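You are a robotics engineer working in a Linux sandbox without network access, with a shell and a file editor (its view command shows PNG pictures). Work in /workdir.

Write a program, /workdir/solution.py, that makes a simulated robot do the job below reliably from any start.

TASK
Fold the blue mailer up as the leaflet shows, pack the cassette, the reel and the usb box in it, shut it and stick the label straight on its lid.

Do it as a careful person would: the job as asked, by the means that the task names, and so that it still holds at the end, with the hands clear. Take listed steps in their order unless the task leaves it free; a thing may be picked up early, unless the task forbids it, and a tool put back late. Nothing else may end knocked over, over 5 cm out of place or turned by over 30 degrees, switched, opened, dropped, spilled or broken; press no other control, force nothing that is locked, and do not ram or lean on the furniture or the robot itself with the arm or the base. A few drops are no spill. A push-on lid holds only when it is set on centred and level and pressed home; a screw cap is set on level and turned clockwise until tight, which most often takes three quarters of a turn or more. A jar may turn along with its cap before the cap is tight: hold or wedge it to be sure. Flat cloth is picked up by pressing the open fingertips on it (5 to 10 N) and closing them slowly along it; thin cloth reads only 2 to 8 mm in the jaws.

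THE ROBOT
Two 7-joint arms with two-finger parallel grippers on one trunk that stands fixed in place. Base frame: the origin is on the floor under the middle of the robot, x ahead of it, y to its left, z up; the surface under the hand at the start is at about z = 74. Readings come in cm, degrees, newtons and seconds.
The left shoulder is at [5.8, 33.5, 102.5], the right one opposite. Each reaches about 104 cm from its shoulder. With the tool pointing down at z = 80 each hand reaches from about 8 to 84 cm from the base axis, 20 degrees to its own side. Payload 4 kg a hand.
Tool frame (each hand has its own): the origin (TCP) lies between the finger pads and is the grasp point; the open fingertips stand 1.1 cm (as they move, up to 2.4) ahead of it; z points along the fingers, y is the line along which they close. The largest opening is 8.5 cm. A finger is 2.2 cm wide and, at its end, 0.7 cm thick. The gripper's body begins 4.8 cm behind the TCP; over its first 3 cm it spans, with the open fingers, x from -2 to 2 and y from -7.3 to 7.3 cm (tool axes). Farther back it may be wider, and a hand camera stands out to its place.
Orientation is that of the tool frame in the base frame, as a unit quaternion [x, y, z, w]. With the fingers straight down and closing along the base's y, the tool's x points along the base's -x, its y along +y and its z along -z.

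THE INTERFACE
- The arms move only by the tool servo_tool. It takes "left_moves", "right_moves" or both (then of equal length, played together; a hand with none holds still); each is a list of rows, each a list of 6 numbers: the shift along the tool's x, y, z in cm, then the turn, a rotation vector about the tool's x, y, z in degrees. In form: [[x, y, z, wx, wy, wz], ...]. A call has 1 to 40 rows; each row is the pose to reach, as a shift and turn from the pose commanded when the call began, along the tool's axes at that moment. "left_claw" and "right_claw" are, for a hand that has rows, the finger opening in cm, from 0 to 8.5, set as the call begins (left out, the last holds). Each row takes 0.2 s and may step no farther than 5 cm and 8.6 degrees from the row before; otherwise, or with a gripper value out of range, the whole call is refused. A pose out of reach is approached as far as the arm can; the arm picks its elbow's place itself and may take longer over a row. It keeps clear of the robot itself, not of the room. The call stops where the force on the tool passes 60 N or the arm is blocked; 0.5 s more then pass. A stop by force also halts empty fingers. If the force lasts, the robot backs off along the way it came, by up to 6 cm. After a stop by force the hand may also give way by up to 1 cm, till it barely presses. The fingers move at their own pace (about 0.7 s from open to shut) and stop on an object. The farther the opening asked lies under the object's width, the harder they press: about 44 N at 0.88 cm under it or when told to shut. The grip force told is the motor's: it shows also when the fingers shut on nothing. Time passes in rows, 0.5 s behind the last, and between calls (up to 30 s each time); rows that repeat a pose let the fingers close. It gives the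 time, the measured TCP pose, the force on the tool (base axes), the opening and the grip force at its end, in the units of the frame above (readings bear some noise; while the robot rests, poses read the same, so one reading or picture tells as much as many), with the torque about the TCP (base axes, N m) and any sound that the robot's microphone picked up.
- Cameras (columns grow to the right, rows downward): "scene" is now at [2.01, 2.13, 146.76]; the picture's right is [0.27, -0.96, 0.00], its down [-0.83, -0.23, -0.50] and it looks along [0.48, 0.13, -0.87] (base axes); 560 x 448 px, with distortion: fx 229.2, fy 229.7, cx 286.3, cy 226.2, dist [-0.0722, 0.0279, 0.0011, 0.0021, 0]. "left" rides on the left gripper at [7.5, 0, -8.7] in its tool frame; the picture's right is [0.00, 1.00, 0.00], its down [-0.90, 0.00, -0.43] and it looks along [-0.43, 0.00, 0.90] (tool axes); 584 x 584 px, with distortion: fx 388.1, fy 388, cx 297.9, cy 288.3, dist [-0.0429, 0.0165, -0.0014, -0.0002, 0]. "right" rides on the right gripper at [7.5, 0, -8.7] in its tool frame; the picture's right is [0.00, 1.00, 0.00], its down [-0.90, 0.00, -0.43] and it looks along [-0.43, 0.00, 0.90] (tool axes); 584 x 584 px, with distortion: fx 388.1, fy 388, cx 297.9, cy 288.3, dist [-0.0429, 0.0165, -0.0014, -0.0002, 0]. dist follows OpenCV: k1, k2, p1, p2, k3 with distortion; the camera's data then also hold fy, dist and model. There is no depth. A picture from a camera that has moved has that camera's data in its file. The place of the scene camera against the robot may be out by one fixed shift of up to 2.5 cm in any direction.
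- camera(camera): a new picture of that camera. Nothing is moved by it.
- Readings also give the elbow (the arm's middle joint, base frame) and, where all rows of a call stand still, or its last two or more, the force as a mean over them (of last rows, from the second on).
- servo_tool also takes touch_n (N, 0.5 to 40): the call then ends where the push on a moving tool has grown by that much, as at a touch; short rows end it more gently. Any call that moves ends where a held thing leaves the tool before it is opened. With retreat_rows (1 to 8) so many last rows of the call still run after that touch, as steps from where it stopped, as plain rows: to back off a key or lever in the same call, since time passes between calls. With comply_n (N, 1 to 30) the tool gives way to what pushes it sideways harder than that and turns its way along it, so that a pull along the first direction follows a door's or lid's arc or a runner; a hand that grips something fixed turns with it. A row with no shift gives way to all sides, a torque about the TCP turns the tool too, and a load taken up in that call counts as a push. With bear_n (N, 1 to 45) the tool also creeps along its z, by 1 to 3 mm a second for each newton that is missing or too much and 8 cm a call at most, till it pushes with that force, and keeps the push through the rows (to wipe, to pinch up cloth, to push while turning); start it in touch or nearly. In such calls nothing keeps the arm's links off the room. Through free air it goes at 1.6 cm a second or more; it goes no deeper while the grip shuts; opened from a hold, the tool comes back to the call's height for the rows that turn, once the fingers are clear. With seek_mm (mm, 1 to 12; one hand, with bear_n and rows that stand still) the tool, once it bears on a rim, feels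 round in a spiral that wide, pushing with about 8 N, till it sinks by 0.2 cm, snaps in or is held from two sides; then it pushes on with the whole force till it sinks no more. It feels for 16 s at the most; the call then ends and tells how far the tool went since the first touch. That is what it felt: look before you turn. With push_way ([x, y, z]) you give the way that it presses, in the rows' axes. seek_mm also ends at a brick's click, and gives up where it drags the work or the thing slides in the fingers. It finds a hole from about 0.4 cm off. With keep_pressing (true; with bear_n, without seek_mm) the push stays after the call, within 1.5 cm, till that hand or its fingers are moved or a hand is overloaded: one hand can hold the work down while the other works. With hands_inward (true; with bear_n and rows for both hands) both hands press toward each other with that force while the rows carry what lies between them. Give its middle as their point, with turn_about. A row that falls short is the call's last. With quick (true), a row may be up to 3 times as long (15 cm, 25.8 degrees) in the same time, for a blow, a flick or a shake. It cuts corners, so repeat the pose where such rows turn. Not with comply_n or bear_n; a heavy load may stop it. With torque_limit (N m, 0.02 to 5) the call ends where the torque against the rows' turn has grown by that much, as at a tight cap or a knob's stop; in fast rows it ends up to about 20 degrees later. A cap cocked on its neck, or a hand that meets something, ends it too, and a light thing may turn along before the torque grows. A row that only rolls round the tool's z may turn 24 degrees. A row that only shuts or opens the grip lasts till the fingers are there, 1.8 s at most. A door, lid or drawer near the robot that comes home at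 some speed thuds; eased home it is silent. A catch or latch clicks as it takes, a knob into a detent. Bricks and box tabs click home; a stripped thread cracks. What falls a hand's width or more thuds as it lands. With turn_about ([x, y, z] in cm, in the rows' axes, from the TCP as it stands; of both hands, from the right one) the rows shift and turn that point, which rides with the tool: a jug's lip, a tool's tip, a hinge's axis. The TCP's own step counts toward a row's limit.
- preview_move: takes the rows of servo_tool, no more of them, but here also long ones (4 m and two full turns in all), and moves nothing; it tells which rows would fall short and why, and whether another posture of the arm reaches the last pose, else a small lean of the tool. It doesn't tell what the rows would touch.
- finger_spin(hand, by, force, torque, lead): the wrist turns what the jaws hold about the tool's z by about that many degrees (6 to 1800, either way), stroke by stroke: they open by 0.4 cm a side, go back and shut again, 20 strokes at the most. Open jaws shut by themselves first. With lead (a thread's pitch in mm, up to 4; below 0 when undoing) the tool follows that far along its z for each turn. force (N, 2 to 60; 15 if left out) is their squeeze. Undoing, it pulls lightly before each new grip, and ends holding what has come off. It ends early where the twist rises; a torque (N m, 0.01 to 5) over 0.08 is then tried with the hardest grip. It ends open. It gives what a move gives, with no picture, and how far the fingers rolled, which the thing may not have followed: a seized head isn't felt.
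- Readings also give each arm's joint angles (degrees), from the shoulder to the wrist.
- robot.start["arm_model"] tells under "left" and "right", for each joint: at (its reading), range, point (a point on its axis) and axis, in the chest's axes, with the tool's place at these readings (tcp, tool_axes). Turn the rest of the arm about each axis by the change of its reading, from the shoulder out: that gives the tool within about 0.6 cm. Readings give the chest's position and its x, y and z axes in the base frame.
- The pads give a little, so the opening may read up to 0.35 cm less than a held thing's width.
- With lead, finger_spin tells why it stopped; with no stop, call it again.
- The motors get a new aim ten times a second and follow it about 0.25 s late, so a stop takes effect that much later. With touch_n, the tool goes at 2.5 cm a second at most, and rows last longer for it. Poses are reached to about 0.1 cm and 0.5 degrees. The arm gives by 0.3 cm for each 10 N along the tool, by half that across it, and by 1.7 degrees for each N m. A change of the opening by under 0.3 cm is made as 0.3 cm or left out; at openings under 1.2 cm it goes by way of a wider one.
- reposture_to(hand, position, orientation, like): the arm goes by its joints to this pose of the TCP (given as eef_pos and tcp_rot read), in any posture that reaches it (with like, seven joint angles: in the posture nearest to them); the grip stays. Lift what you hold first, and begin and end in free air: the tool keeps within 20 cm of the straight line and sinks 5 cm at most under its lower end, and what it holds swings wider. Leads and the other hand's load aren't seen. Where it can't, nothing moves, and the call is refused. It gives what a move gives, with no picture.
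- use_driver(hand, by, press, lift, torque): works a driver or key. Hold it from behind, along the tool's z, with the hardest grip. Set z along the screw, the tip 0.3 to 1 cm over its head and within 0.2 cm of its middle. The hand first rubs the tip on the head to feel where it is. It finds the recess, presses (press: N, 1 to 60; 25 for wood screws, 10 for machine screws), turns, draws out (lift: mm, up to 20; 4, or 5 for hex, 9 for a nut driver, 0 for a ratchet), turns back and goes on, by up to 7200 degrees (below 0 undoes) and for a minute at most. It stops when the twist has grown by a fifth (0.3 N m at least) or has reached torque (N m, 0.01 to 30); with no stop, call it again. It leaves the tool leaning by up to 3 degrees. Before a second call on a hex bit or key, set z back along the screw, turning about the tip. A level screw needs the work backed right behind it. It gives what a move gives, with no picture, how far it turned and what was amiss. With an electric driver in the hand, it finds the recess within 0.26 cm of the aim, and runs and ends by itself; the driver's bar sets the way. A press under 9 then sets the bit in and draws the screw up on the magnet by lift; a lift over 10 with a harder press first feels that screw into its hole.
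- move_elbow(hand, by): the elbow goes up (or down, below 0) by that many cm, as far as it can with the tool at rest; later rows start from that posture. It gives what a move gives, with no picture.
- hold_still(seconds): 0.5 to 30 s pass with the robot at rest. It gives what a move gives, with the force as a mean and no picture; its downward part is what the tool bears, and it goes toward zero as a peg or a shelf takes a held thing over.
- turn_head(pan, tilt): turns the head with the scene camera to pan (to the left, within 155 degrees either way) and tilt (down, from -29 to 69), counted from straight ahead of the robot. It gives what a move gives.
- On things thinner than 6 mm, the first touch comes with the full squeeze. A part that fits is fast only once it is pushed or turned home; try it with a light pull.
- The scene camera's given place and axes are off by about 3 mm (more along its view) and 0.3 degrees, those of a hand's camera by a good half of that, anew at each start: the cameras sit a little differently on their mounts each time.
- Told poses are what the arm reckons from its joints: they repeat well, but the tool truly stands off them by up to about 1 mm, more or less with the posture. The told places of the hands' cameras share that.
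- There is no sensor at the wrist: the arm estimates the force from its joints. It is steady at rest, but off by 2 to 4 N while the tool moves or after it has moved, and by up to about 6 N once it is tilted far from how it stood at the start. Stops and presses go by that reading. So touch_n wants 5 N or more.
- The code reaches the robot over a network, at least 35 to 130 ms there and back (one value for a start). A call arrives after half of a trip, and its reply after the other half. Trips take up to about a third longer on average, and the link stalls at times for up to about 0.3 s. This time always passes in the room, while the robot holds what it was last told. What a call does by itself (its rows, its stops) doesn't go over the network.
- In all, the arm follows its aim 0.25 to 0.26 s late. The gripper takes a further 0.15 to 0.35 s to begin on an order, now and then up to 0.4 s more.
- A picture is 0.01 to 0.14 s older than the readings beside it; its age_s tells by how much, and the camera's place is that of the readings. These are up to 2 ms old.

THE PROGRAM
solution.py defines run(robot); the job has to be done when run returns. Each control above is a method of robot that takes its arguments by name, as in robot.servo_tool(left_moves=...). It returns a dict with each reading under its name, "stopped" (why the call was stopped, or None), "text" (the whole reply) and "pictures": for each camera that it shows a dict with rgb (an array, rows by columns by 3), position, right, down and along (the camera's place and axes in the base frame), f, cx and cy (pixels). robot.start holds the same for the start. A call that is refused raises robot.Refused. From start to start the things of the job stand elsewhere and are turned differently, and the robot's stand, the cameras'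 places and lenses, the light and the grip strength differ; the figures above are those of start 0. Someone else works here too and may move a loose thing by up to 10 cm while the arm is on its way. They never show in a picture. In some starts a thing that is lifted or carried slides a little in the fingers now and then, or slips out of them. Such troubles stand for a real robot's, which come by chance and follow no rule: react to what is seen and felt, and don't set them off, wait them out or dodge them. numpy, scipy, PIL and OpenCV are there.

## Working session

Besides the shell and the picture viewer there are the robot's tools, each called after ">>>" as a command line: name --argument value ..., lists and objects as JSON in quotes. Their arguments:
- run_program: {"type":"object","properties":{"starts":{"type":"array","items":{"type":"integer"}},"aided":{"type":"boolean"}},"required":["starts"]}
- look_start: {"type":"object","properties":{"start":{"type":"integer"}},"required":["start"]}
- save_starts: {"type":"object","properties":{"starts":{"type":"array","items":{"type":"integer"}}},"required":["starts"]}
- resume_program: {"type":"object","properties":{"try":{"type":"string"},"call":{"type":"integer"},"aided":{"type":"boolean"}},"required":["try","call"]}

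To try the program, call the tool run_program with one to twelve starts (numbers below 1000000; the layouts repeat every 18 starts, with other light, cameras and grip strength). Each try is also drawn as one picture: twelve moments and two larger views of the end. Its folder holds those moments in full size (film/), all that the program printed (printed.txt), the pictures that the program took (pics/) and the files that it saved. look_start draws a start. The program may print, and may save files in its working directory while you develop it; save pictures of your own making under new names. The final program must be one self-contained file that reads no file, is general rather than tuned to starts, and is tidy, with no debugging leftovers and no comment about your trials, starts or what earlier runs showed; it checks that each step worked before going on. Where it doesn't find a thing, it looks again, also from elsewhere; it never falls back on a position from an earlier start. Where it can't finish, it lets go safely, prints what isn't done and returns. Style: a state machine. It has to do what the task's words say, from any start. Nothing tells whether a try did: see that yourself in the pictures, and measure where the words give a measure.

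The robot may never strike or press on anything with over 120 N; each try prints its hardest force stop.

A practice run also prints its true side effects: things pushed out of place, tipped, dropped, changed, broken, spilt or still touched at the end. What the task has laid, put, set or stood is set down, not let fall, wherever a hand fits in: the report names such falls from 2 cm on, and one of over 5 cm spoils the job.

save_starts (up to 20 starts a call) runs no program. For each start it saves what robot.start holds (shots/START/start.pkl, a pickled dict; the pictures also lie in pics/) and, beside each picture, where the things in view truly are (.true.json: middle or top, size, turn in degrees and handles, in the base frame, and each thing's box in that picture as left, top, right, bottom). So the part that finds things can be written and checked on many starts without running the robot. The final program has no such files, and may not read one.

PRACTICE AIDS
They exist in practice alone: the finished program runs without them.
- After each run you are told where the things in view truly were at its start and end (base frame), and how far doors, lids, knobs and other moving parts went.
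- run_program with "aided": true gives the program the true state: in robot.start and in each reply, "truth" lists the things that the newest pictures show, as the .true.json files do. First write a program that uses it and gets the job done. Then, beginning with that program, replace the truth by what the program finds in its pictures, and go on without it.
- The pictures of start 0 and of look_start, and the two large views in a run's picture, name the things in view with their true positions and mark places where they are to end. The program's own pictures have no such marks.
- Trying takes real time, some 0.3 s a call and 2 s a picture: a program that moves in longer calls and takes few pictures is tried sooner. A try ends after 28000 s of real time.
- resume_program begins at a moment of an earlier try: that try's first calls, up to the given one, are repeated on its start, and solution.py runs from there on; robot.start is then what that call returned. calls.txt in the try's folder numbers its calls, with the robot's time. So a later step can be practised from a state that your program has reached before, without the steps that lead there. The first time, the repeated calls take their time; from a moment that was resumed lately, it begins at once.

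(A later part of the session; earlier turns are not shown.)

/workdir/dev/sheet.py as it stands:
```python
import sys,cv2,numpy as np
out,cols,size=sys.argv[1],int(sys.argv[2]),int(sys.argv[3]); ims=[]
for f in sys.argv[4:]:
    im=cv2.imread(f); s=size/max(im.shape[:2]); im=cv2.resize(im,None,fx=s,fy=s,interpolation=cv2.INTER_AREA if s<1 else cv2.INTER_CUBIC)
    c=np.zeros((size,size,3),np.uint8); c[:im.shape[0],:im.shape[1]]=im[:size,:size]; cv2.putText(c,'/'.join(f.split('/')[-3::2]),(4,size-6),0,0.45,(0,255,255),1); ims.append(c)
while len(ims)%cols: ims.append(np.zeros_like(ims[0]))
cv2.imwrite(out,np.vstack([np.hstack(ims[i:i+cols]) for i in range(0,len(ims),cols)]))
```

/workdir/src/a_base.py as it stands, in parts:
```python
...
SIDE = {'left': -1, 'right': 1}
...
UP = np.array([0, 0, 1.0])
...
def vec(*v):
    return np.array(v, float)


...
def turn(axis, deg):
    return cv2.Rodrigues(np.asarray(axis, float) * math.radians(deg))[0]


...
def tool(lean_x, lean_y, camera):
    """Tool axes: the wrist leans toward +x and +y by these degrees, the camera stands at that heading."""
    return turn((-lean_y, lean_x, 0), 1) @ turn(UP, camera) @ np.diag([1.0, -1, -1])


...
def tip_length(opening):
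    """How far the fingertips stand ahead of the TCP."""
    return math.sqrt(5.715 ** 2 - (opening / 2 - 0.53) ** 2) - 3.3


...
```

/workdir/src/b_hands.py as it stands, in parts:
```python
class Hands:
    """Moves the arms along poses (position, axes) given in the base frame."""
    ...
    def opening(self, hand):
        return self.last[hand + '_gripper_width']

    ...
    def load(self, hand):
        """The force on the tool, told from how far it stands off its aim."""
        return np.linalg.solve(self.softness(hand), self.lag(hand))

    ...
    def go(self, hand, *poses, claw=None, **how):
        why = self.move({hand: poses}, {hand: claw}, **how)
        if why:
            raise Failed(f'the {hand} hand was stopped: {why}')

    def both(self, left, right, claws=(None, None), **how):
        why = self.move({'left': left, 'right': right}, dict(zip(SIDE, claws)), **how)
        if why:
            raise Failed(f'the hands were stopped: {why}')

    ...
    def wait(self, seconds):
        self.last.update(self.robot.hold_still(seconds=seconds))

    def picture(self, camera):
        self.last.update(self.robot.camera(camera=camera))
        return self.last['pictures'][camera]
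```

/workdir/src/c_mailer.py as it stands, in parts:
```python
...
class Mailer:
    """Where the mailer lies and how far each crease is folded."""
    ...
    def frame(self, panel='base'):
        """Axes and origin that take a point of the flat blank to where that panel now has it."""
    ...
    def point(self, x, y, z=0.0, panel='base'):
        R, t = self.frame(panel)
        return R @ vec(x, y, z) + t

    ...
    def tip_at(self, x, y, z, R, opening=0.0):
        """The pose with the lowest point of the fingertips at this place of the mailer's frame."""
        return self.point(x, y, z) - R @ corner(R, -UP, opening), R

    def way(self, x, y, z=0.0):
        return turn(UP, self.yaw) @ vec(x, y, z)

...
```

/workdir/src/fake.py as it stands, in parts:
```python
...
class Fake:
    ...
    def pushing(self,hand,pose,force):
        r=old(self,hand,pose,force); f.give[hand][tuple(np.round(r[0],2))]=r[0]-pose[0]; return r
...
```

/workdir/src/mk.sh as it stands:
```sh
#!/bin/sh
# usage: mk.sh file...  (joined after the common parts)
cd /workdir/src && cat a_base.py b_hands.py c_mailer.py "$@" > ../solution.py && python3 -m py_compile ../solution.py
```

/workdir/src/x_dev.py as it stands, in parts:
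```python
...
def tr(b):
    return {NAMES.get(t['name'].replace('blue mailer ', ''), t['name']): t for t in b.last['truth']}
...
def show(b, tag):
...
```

View /workdir/pics/s.png

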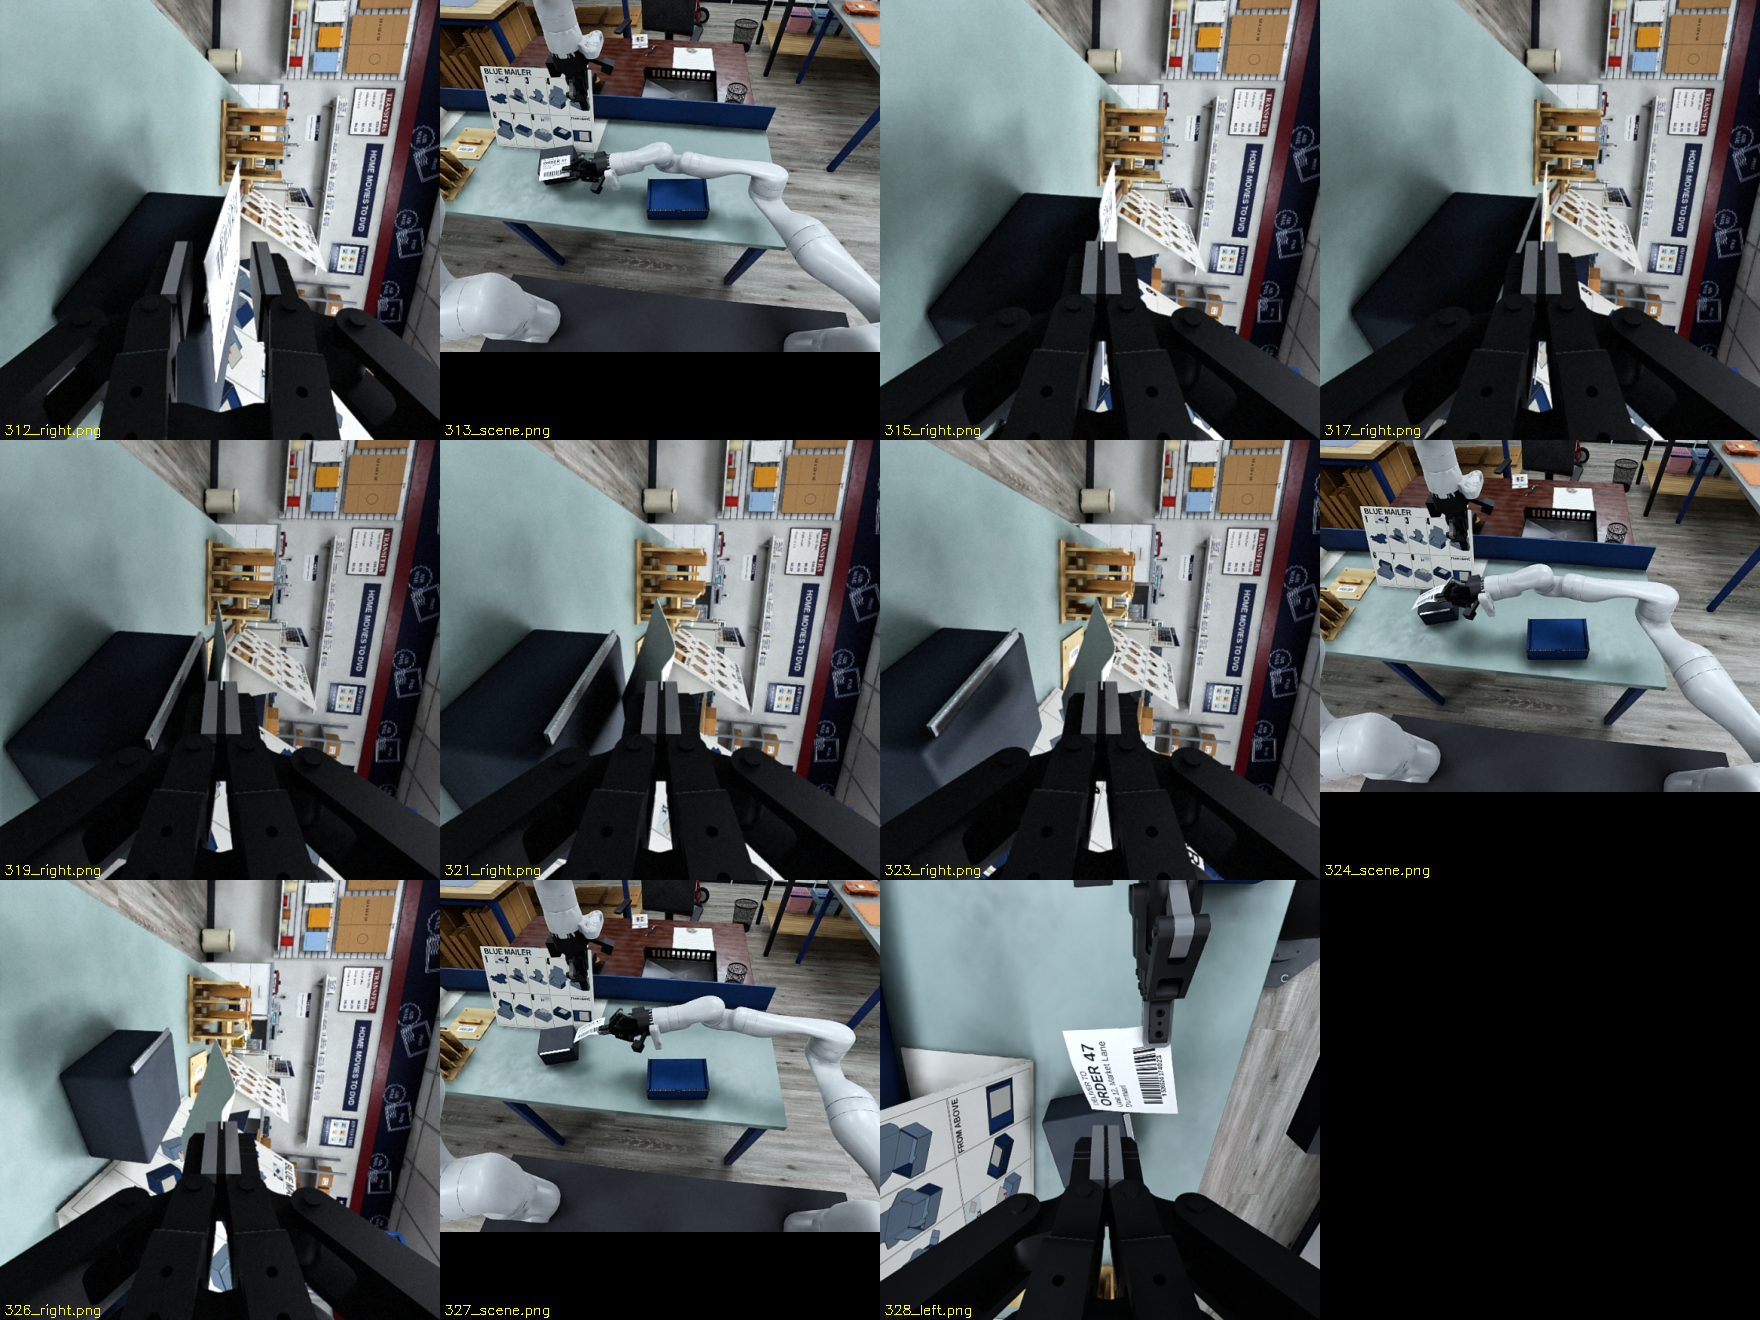

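```bash
cd /workdir/src; tail -4 ../runs/043_start6/calls.txt; cat > e27.py <<'E'

DONE = dict(front=91, back=91, lid=91, tuck=88, **{f'{h}_{n}': 90 for h in SIDE for n in ('back_ear', 'front_ear', 'outer', 'top', 'inner', 'wing')})
def lab(b, M, tag):
    t = tr(b).get('label') if 'truth' in b.last else None
    F, o = M.frame()
    if t: print(tag, np.round((vec(*t['centre']) - o) @ F, 2), round(t['yaw'] - M.yaw, 1), t['tilt'], t['foot_top_z'], b.opening('right'), np.round(b.load('right')), np.round(b.load('left')), b.last['time_s'])
    else: show(b, tag)
def run(robot):
    b = Hands(robot)
    M = Mailer(44.6, 0.95, -83.8, {k.replace('_', ' '): v for k, v in DONE.items()})
    R0 = turn(UP, M.yaw - 8) @ tool(80, 0, -90)
    def at(up, roll=0, out=0):
        R = turn(M.way(1, 0), roll) @ R0
        return M.point(5.6, -3.25, 7.65 + up) - (tip_length(0) + out) * R[:, 2], R
    if 'truth' not in b.last: b.both([M.tip_at(-25, 12, 30, M.tool(0, 0, 0))], [M.tip_at(10,0,20,M.tool(40,0,-90)), at(9)], (0,0)); show(b, 'init')
    else: b.wait(0.5)
    b.go('right', at(9), step=3, rest=3); lab(b, M, 'over')
    eye = M.tip_at(-11, 0, 16, M.tool(-5, 0, 0))
    b.go('left', eye); b.picture('left')
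    for roll in (15, 30, 45):
        b.go('right', at(9, roll), rest=4); lab(b, M, f'roll {roll}')
    b.go('right', at(9, 20), at(6, 20), step=2, rest=3); lab(b, M, 'up 6')
    for up in (4, 3, 2, 1):
        b.go('right', at(up, 20), step=0.6, rest=1); lab(b, M, f'up {up}'); b.picture('left')
    b.go('right', at(0.4, 10), at(0, 0), step=0.5, rest=1); lab(b, M, 'down'); b.picture('left'); b.picture('right')
    Rl = M.tool(-20, 5, 0)
    on = M.tip_at(1, 0.5, 6.75, Rl)
    b.go('left', M.tip_at(1, 0.5, 9, Rl), on, b.pushing('left', on, -8 * UP), step=2, rest=2); lab(b, M, 'pressed')
    b.go('right', at(0.6), claw=1.2, rest=4); lab(b, M, 'opened'); b.picture('right')
    for out in (1, 2, 3, 5):
        b.go('right', at(0.6, 0, out), step=0.5, rest=1); lab(b, M, f'out {out}'); b.picture('right')
    b.go('left', M.tip_at(1, 0.5, 9, Rl), eye); lab(b, M, 'off'); b.picture('left')
E
./mk.sh x_dev.py job.py e27.py; cd /tmp; python3 /workdir/src/fake.py 44.6 0.9 -84 | cut -c1-260
```

```text
268 552.0 s servo_tool
269 552.0 s camera
270 552.1 s camera
271 552.1 s camera
13 roll 45: r:joint/2 0.0[5.6,-3.3,16.7]
15 up 6: r:joint/2 0.4
19 up 2: r:joint/2 0.4
21 up 1: r:joint/2 0.3, r:right outer/link- 0.1[5.6,-3.3,8.7], r:right top/link- 0.2[5.6,-3.3,8.7]
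22 down: r:front/link- 0.3, r:right front ear/link- 0.3, r:right outer/link- 0.0[5.6,-3.2,7.8], r:right top/link- 0.0[5.6,-3.3,7.7]
27 opened: r:right front ear/link- 0.4, r:right outer/link- 0.1[5.6,-3.3,8.3], r:right top/link- 0.1[5.6,-3.3,8.3]
28 out 1: r:right outer/link- 0.3, r:right top/link- 0.4
```

```bash
cd /workdir/src; sed -i 's/(15, 30, 45)/(15, 30)/' e27.py; ./mk.sh x_dev.py job.py e27.py
```

```text
(no output)
```

>>> resume_program --try "043_start6" --call 268 --aided true

```text
start 6: the program ran to its end; ended at 584 s after 31 calls; force stops 0; side effects: none; picture: runs/044_start6/film.png
truly, at the start (base frame, cm): blue mailer middle [45.4, 0.3, 74.1], turned -85.0 degrees; cassette middle [76.5, -14.7, 74.8], turned -70.0 degrees; blue mailer inside top [45.8, 0.3, 74.3], turned -85.0 degrees; reel middle [45.3, -29.3, 74.8], turned -78.0 degrees; usb box middle [64.8, -19.9, 74.8], turned 152.0 degrees; label middle [50.0, 43.0, 81.5], turned -73.0 degrees; blue mailer left back ear middle [53.0, 12.6, 74.1], turned to 0.0 degrees (shut 90.0, open 0.0); blue mailer left outer wall middle [44.2, 12.9, 74.1], turned to -0.0 degrees (shut 90.0, open 0.0); blue mailer left wall top middle [43.8, 16.4, 74.1], turned to 0.0 degrees (shut 90.0, open 0.0); blue mailer left lid wing middle [61.9, 12.6, 74.1], turned to 0.0 degrees (shut 90.0, open 0.0); blue mailer left inner wall middle [43.5, 19.9, 74.1], turned to 0.0 degrees (shut 90.0, open 0.0); blue mailer back wall middle [54.2, 1.2, 74.1], turned to -0.0 degrees (shut 90.0, open 0.0); blue mailer right inner wall middle [47.2, -19.3, 74.1], turned to 0.0 degrees (shut 90.0, open 0.0); blue mailer lid middle [62.9, 2.0, 74.1], turned to -0.0 degrees (shut 90.0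, open 0.0); blue mailer right wall top middle [46.9, -15.8, 74.1], turned to 0.0 degrees (shut 90.0, open 0.0); blue mailer left front ear middle [35.5, 10.9, 74.1], turned to -0.0 degrees (shut 90.0, open 0.0)
truly, at the end (base frame, cm): blue mailer middle [44.6, 0.9, 74.1], turned -84.0 degrees; label middle [44.9, -1.5, 80.6], turned -83.0 degrees; blue mailer right wall top middle [45.6, -8.0, 80.7], turned to 85.7 degrees (shut 90.0, open 0.0); blue mailer right outer wall middle [45.6, -8.4, 77.4], turned to 89.6 degrees (shut 90.0, open 0.0); blue mailer right inner wall middle [45.6, -7.6, 77.5], turned to 93.6 degrees (shut 90.0, open 0.0); blue mailer left wall top middle [43.6, 9.9, 80.6], turned to 91.5 degrees (shut 90.0, open 0.0); blue mailer lid middle [44.6, 0.9, 80.4], turned to 91.3 degrees (shut 90.0, open 0.0); blue mailer front wall middle [38.9, 0.3, 77.4], turned to 89.3 degrees (shut 90.0, open 0.0); blue mailer tuck flap middle [39.2, 0.3, 77.3], turned to 88.3 degrees (shut 90.0, open 0.0); blue mailer left lid wing middle [43.9, 8.6, 78.1], turned to 101.9 degrees (shut 90.0, open 0.0); blue mailer left outer wall middle [43.6, 10.2, 77.4], turned to 89.6 degrees (shut 90.0, open 0.0); blue mailer left inner wall middle [43.6, 9.5, 77.4], turned to 87.9 degrees (shut 90.0, open 0.0); blue mailer back wall middle [50.2, 1.6, 77.4], turned to 91.1 degrees (shut 90.0, open 0.0); label feeder middle [53.6, 44.1, 77.7], turned -73.0 degrees
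truly, parts that move: blue mailer left back ear turns from 90 (shut) to 0 (open) degrees: 0 at the start, 0 to 0 on the way, 0 at the end; blue mailer left outer wall turns from 90 (shut) to 0 (open) degrees: -0 at the start, -0 to 89.6 on the way, 89.6 at the end; blue mailer left wall top turns from 90 (shut) to 0 (open) degrees: 0 at the start, 0 to 91.5 on the way, 91.5 at the end; blue mailer left lid wing turns from 90 (shut) to 0 (open) degrees: 0 at the start, 0 to 101.9 on the way, 101.9 at the end; blue mailer left inner wall turns from 90 (shut) to 0 (open) degrees: 0 at the start, 0 to 87.9 on the way, 87.9 at the end; blue mailer back wall turns from 90 (shut) to 0 (open) degrees: -0 at the start, -0 to 91.1 on the way, 91.1 at the end; blue mailer right inner wall turns from 90 (shut) to 0 (open) degrees: 0 at the start, 0 to 93.6 on the way, 93.6 at the end; blue mailer lid turns from 90 (shut) to 0 (open) degrees: -0 at the start, -0 to 91.3 on the way, 91.3 at the end
over [ 2.82 -0.41 14.5 ] 3.8 29 [85.7, 91.3] 0.03 [-1.  0.  0.] [-0.  0.  0.] 556.4
roll 15 [ 2.87e+00 -1.00e-02  1.53e+01] -1.2 23 [87.3, 91.4] 0.03 [-1. -1. -1.] [-1.  0.  1.] 560.3
roll 30 [ 2.78  0.1  16.3 ] -6.2 21 [88.4, 92.3] 0.03 [-1. -0. -0.] [-1.  0.  1.] 562.2
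up 6 [ 2.87e+00 -1.00e-02  1.28e+01] -2.2 21 [84.9, 88.6] 0.03 [-2. -1.  1.] [-1.  0.  1.] 564.2
up 4 [ 2.87e+00 -1.00e-02  1.07e+01] -2.2 22 [82.9, 86.5] 0.03 [-1.  0.  0.] [-1.  0.  1.] 565.7
up 3 [ 2.87 -0.01  9.7 ] -2.2 22 [81.9, 85.6] 0.03 [-2. -1.  1.] [-1.  1.  1.] 566.9
up 2 [ 2.87 -0.01  8.7 ] -2.2 22 [80.9, 84.6] 0.03 [-2. -0.  2.] [-1.  0.  1.] 568.1
up 1 [2.68 0.11 8.  ] -3.2 19 [80.5, 83.6] 0.03 [-1.  0.  1.] [-1.  0.  1.] 569.4
down [2.37 0.04 7.3 ] -0.2 8 [80.6, 82.0] 0.03 [-1. -0.  1.] [-1.  1.  1.] 571.0
pressed [2.37 0.04 7.2 ] -0.2 15 [80.4, 82.1] 0.03 [-1. -0.  1.] [-2.  1.  5.] 574.0
opened [2.17 0.07 7.6 ] -0.2 4 [80.4, 82.9] 1.2 [-1.  0.  1.] [-2.  1.  5.] 575.6
out 1 [2.27 0.06 7.4 ] -0.2 4 [80.4, 82.5] 1.15 [-2.  1.  1.] [-2.  1.  5.] 577.0
out 2 [2.47 0.03 6.7 ] -0.2 4 [80.4, 81.0] 1.2 [-2. -1.  1.] [-2.  1.  5.] 578.3
out 3 [2.47 0.03 6.7 ] -0.2 4 [80.4, 81.0] 1.2 [-1.  1.  1.] [-2.  1.  5.] 579.9
out 5 [2.47 0.03 6.7 ] -0.2 4 [80.4, 81.0] 1.2 [-1. -0.  1.] [-2.  1.  5.] 581.5
off [2.47 0.03 6.6 ] 0.8 2 [80.4, 80.8] 1.2 [-1. -0.  1.] [-0. -0.  1.] 583.9
```

```bash
cd /workdir/runs/044_start6/pics; python3 /workdir/dev/sheet.py /workdir/pics/s.png 5 380 *.png
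```

```text
(no output)
```

View /workdir/pics/s.png

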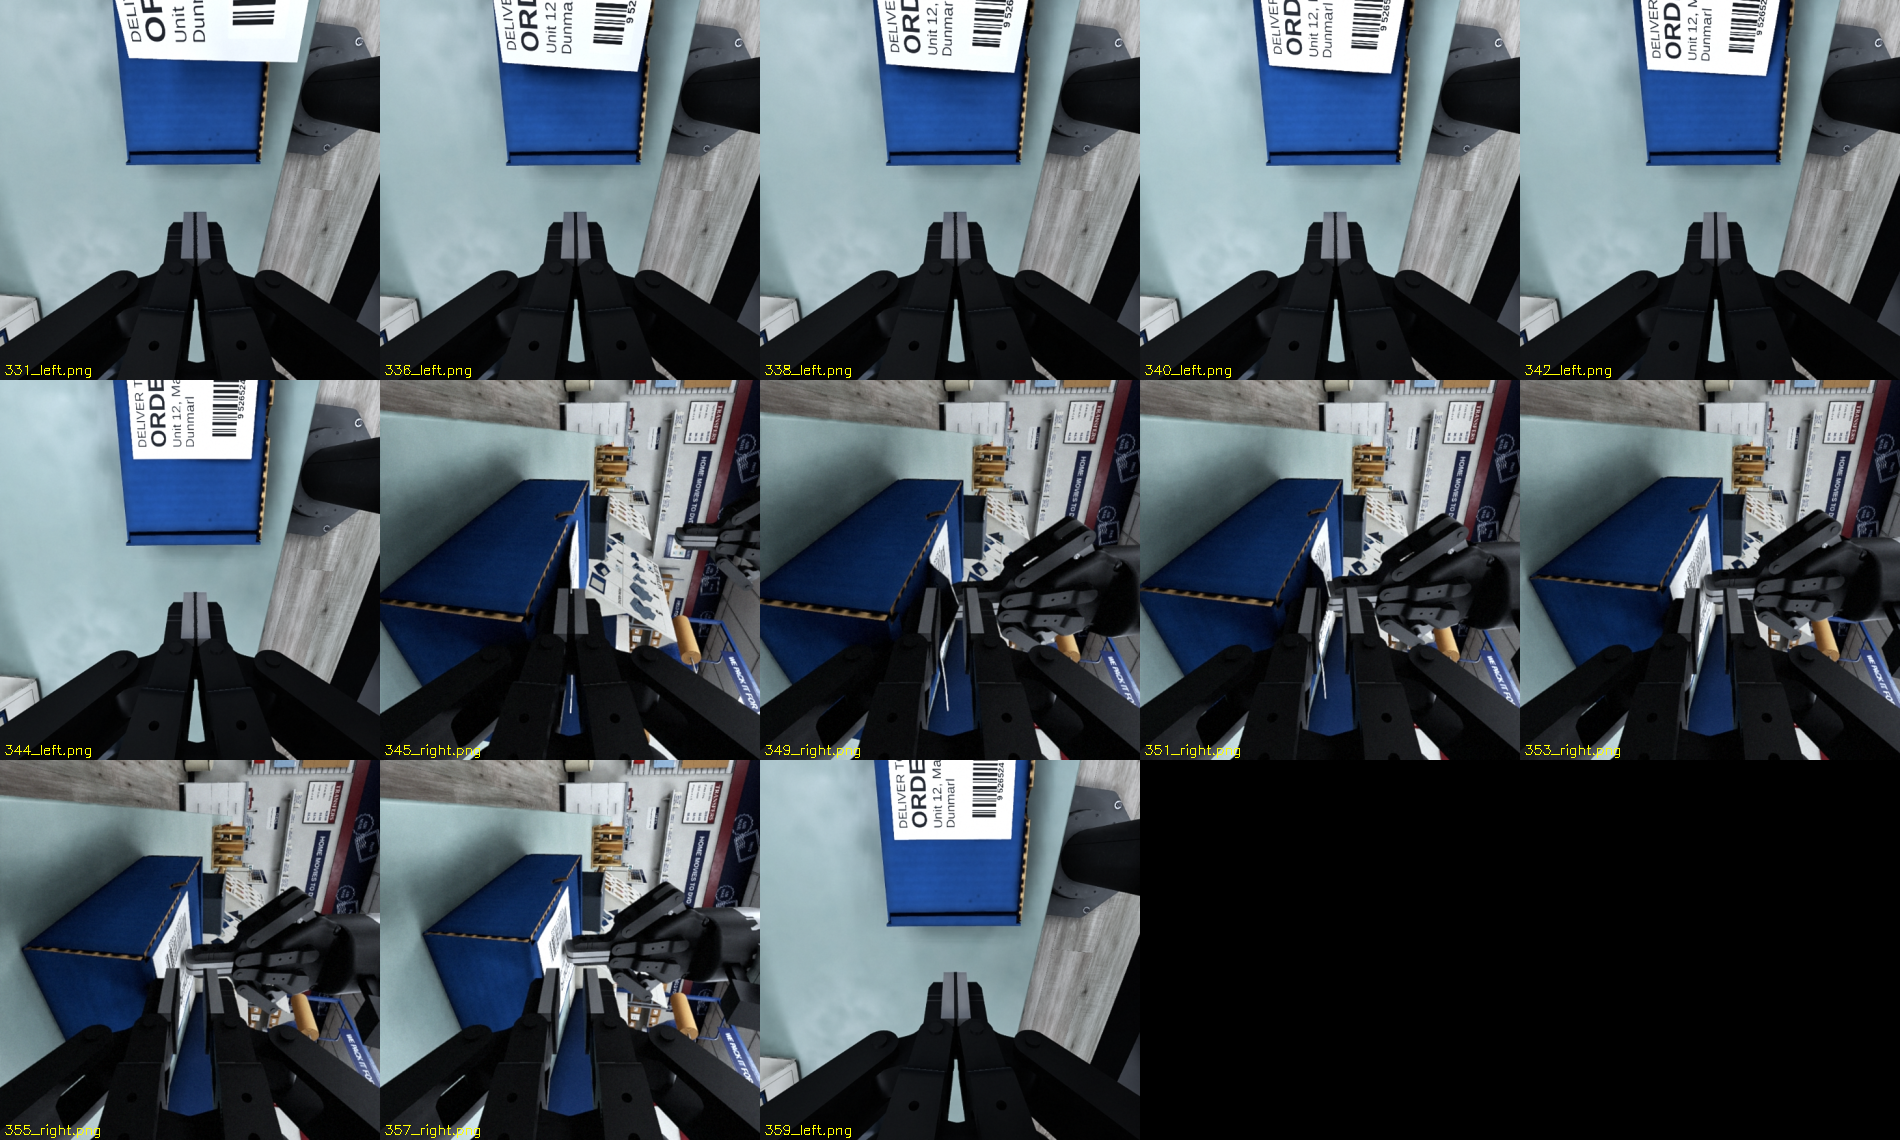

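```bash
cd /workdir
python3 - <<'E'
import json,glob,pickle,numpy as np
st=pickle.load(open('/workdir/shots/6/start.pkl','rb'))
print(st['arm_model']['right']['range'], st['arm_model']['right']['point'], st['arm_model']['right']['at'])
print({k:(v if k!='rgb' else v.shape) for k,v in st['pictures']['scene'].items()})
for s in range(18):
    T={}
    for f in glob.glob(f'/workdir/shots/{s}/pics/*.true.json'):
        d=json.load(open(f))
        for t in d['things']:
            if 'mailer' not in t['name'] and t['name'] not in('label','reel','usb box','cassette'): T[t['name']]=(t.get('centre'),t.get('size'),t.get('yaw'),t.get('tilt'))
    print(s,T)
print([k for k in d if k!='things'])
E
cat dev/kin.py dev/ortho.py
```

```text
[[-175.0, 175.0], [-126.0, 126.0], [-175.0, 175.0], [2.0, 145.0], [-175.0, 175.0], [-117.0, 117.0], [-175.0, 175.0]] [[6.0, -33.0, -12.84], [5.78, -33.49, 0.0], [15.43, -38.53, 18.01], [25.01, -42.54, 36.32], [41.05, -29.25, 35.44], [49.37, -22.71, 34.84], [49.38, -22.67, 18.1]] [-24.23, 31.12, -64.27, 78.97, 27.8, 86.64, 141.9]
{'position': array([  3.03,   0.9 , 147.52]), 'right': array([ 0.1039, -0.9946,  0.    ]), 'down': array([-0.8126, -0.0849, -0.5767]), 'along': array([ 0.5735,  0.0599, -0.817 ]), 'f': 312.0, 'cx': 286.3, 'cy': 226.2, 'fy': 312.7, 'dist': array([-0.0722,  0.0279,  0.0011,  0.0021,  0.    ]), 'model': 'radial', 'age_s': 0.101, 'rgb': (448, 560, 3)}
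0 {}
1 {}
2 {}
3 {'label feeder': ([44.6, 37.4, 77.7], [12.0, 11.8, 7.5], -69.0, 0)}
4 {'label feeder': ([43.1, 28.0, 77.7], [12.0, 11.8, 7.5], -85.0, 0)}
5 {'label feeder': ([48.2, 28.6, 77.7], [12.0, 11.8, 7.5], -71.0, 0)}
6 {}
7 {}
8 {'leaflet': ([58.9, 48.3, 87.3], [42.0, 19.3, 26.5], -88.0, 0)}
9 {'label feeder': ([48.0, 36.1, 77.7], [12.0, 11.8, 7.5], -83.0, 0)}
10 {'label feeder': ([47.2, 19.9, 77.7], [12.0, 11.8, 7.5], -90.0, 0)}
11 {'label feeder': ([50.8, 27.1, 77.7], [12.0, 11.8, 7.5], -93.0, 0)}
12 {}
13 {}
14 {}
15 {'label feeder': ([49.1, 32.2, 77.7], [12.0, 11.8, 7.5], -98.0, 0)}
16 {'label feeder': ([39.4, 28.6, 77.7], [12.0, 11.8, 7.5], -102.0, 0)}
17 {}
['time_s']
class Arm:
    """Kinematics of one arm from the model that the robot gives."""
    def __init__(self, model, chest):
        self.q0 = np.radians(model['at']); self.lim = np.radians(model['range'])
        self.pt = np.array(model['point']) + chest; self.ax = np.array([unit(a) for a in model['axis']])
        self.tcp = np.array(model['tcp']) + chest
        self.R0 = Rot.from_matrix(np.array(model['tool_axes']).T).as_matrix()
        self.K = [np.cross(np.eye(3), a) for a in self.ax]
    def fk(self, q):
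        R = np.eye(3); t = np.zeros(3); pts = []; axes = []
        for i in range(7):
            pts.append(R @ self.pt[i] + t); axes.append(R @ self.ax[i])
            d = q[i] - self.q0[i]; K = self.K[i]
            E = np.eye(3) + math.sin(d) * K + (1 - math.cos(d)) * (K @ K)
            t = t + R @ (self.pt[i] - E @ self.pt[i]); R = R @ E
        return R @ self.tcp + t, R @ self.R0, np.array(pts), np.array(axes)
    def ik(self, p, R, q, iters=40, bias=0.0):
        q = np.array(q, float)
        for _ in range(iters):
            pc, Rc, pts, axes = self.fk(q)
            e = np.r_[(p - pc) / 30, Rot.from_matrix(R @ Rc.T).as_rotvec()]
            if np.abs(e).max() < 2e-3 and not bias: break
            J = np.vstack([np.cross(axes, pc - pts).T / 30, axes.T])
            Ji = J.T @ np.linalg.inv(J @ J.T + 1e-3 * np.eye(6))
            u = (q - self.lim.mean(1)) / (np.ptp(self.lim, axis=1) / 2)
            dq = Ji @ e - (np.eye(7) - Ji @ J) @ (bias * u ** 7)
            q = np.clip(q + dq * min(1, 0.3 / max(np.abs(dq).max(), 1e-9)), self.lim[:, 0], self.lim[:, 1])
        return q, np.abs(e).max()
import pickle, numpy as np, cv2
def proj(pc,P):
    d=P-pc['position']; z=d@pc['along']; x=d@pc['right']/z; y=d@pc['down']/z
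    k1,k2,p1,p2,k3=pc['dist']; r2=x*x+y*y; f=1+k1*r2+k2*r2*r2+k3*r2**3
    xd=x*f+2*p1*x*y+p2*(r2+2*x*x); yd=y*f+p1*(r2+2*y*y)+2*p2*x*y
    return np.stack([pc['f']*xd+pc['cx'],pc['fy']*yd+pc['cy']],-1),z,r2
if __name__=='__main__':
    T,out=pickle.load(open('runs/003_start6/views.pkl','rb'))
    c=np.array([45.4,0.3,74.3]); a=np.radians(-84.5)
    S=30
    X,Y=np.meshgrid(np.arange(-25*S,25*S)/S,np.arange(31*S,-14*S,-1)/S)
    P=np.stack([c[0]+X*np.cos(a)-Y*np.sin(a),c[1]+X*np.sin(a)+Y*np.cos(a),X*0+c[2]],-1)
    best=np.full(X.shape,1e9); im=np.zeros(X.shape+(3,),np.uint8)
    for pc in out[:10]:
        uv,z,r2=proj(pc,P); uv=uv.astype(np.float32)
        w=cv2.remap(pc['rgb'],uv[...,0],uv[...,1],cv2.INTER_CUBIC)
        ok=(uv[...,0]>2)&(uv[...,0]<581)&(uv[...,1]>2)&((uv[...,1]<335)|((uv[...,1]<500)&(abs(uv[...,0]-297)<125)))&(z>0)&(r2<1.5)
        cost=np.where(ok,z*(1+r2),1e9); m=cost<best; im[m]=w[m]; best[m]=cost[m]
    im=im[...,::-1].copy()
    for x in range(-24,25,2):
        cv2.line(im,((x+25)*S,0),((x+25)*S,8),(0,0,255)); cv2.putText(im,str(x),((x+25)*S-8,22),0,0.4,(0,0,255))
    for y in range(-12,31,2):
        cv2.line(im,(0,(31-y)*S),(8,(31-y)*S),(0,0,255)); cv2.putText(im,str(y),(10,(31-y)*S+4),0,0.4,(0,0,255))
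    cv2.imwrite('pics/ortho.png',im)
    cv2.imwrite('pics/lab.png',np.hstack([p['rgb'][...,::-1] for p in out[10:]]))
```

```bash
cd /workdir; ls; ls src dev; wc -l src/*.py
```

```text
__pycache__
dev
pics
runs
shots
solution.py
src
start0
dev:
e1.py
e2.py
e3.py
e4.py
e5.py
e6.py
e7.py
geo.py
kin.py
lib0.py
libx.py
ortho.py
sheet.py
topview.py

src:
a_base.py
b_hands.py
c_mailer.py
e10.py
e11.py
e12.py
e13.py
e14.py
e15.py
e16.py
e17.py
e18.py
e19.py
e20.py
e21.py
e22.py
e23.py
e24.py
e25.py
e26.py
e27.py
e8.py
e9.py
fake.py
job.py
mk.sh
x_dev.py
   71 src/a_base.py
  106 src/b_hands.py
   89 src/c_mailer.py
  163 src/e10.py
   57 src/e11.py
   17 src/e12.py
   13 src/e13.py
   24 src/e14.py
   15 src/e15.py
   11 src/e16.py
   10 src/e17.py
    9 src/e18.py
   19 src/e19.py
    6 src/e20.py
   16 src/e21.py
   13 src/e22.py
   19 src/e23.py
   17 src/e24.py
    9 src/e25.py
   28 src/e26.py
   32 src/e27.py
   61 src/e8.py
   40 src/e9.py
  107 src/fake.py
  335 src/job.py
   45 src/x_dev.py
 1332 total
```

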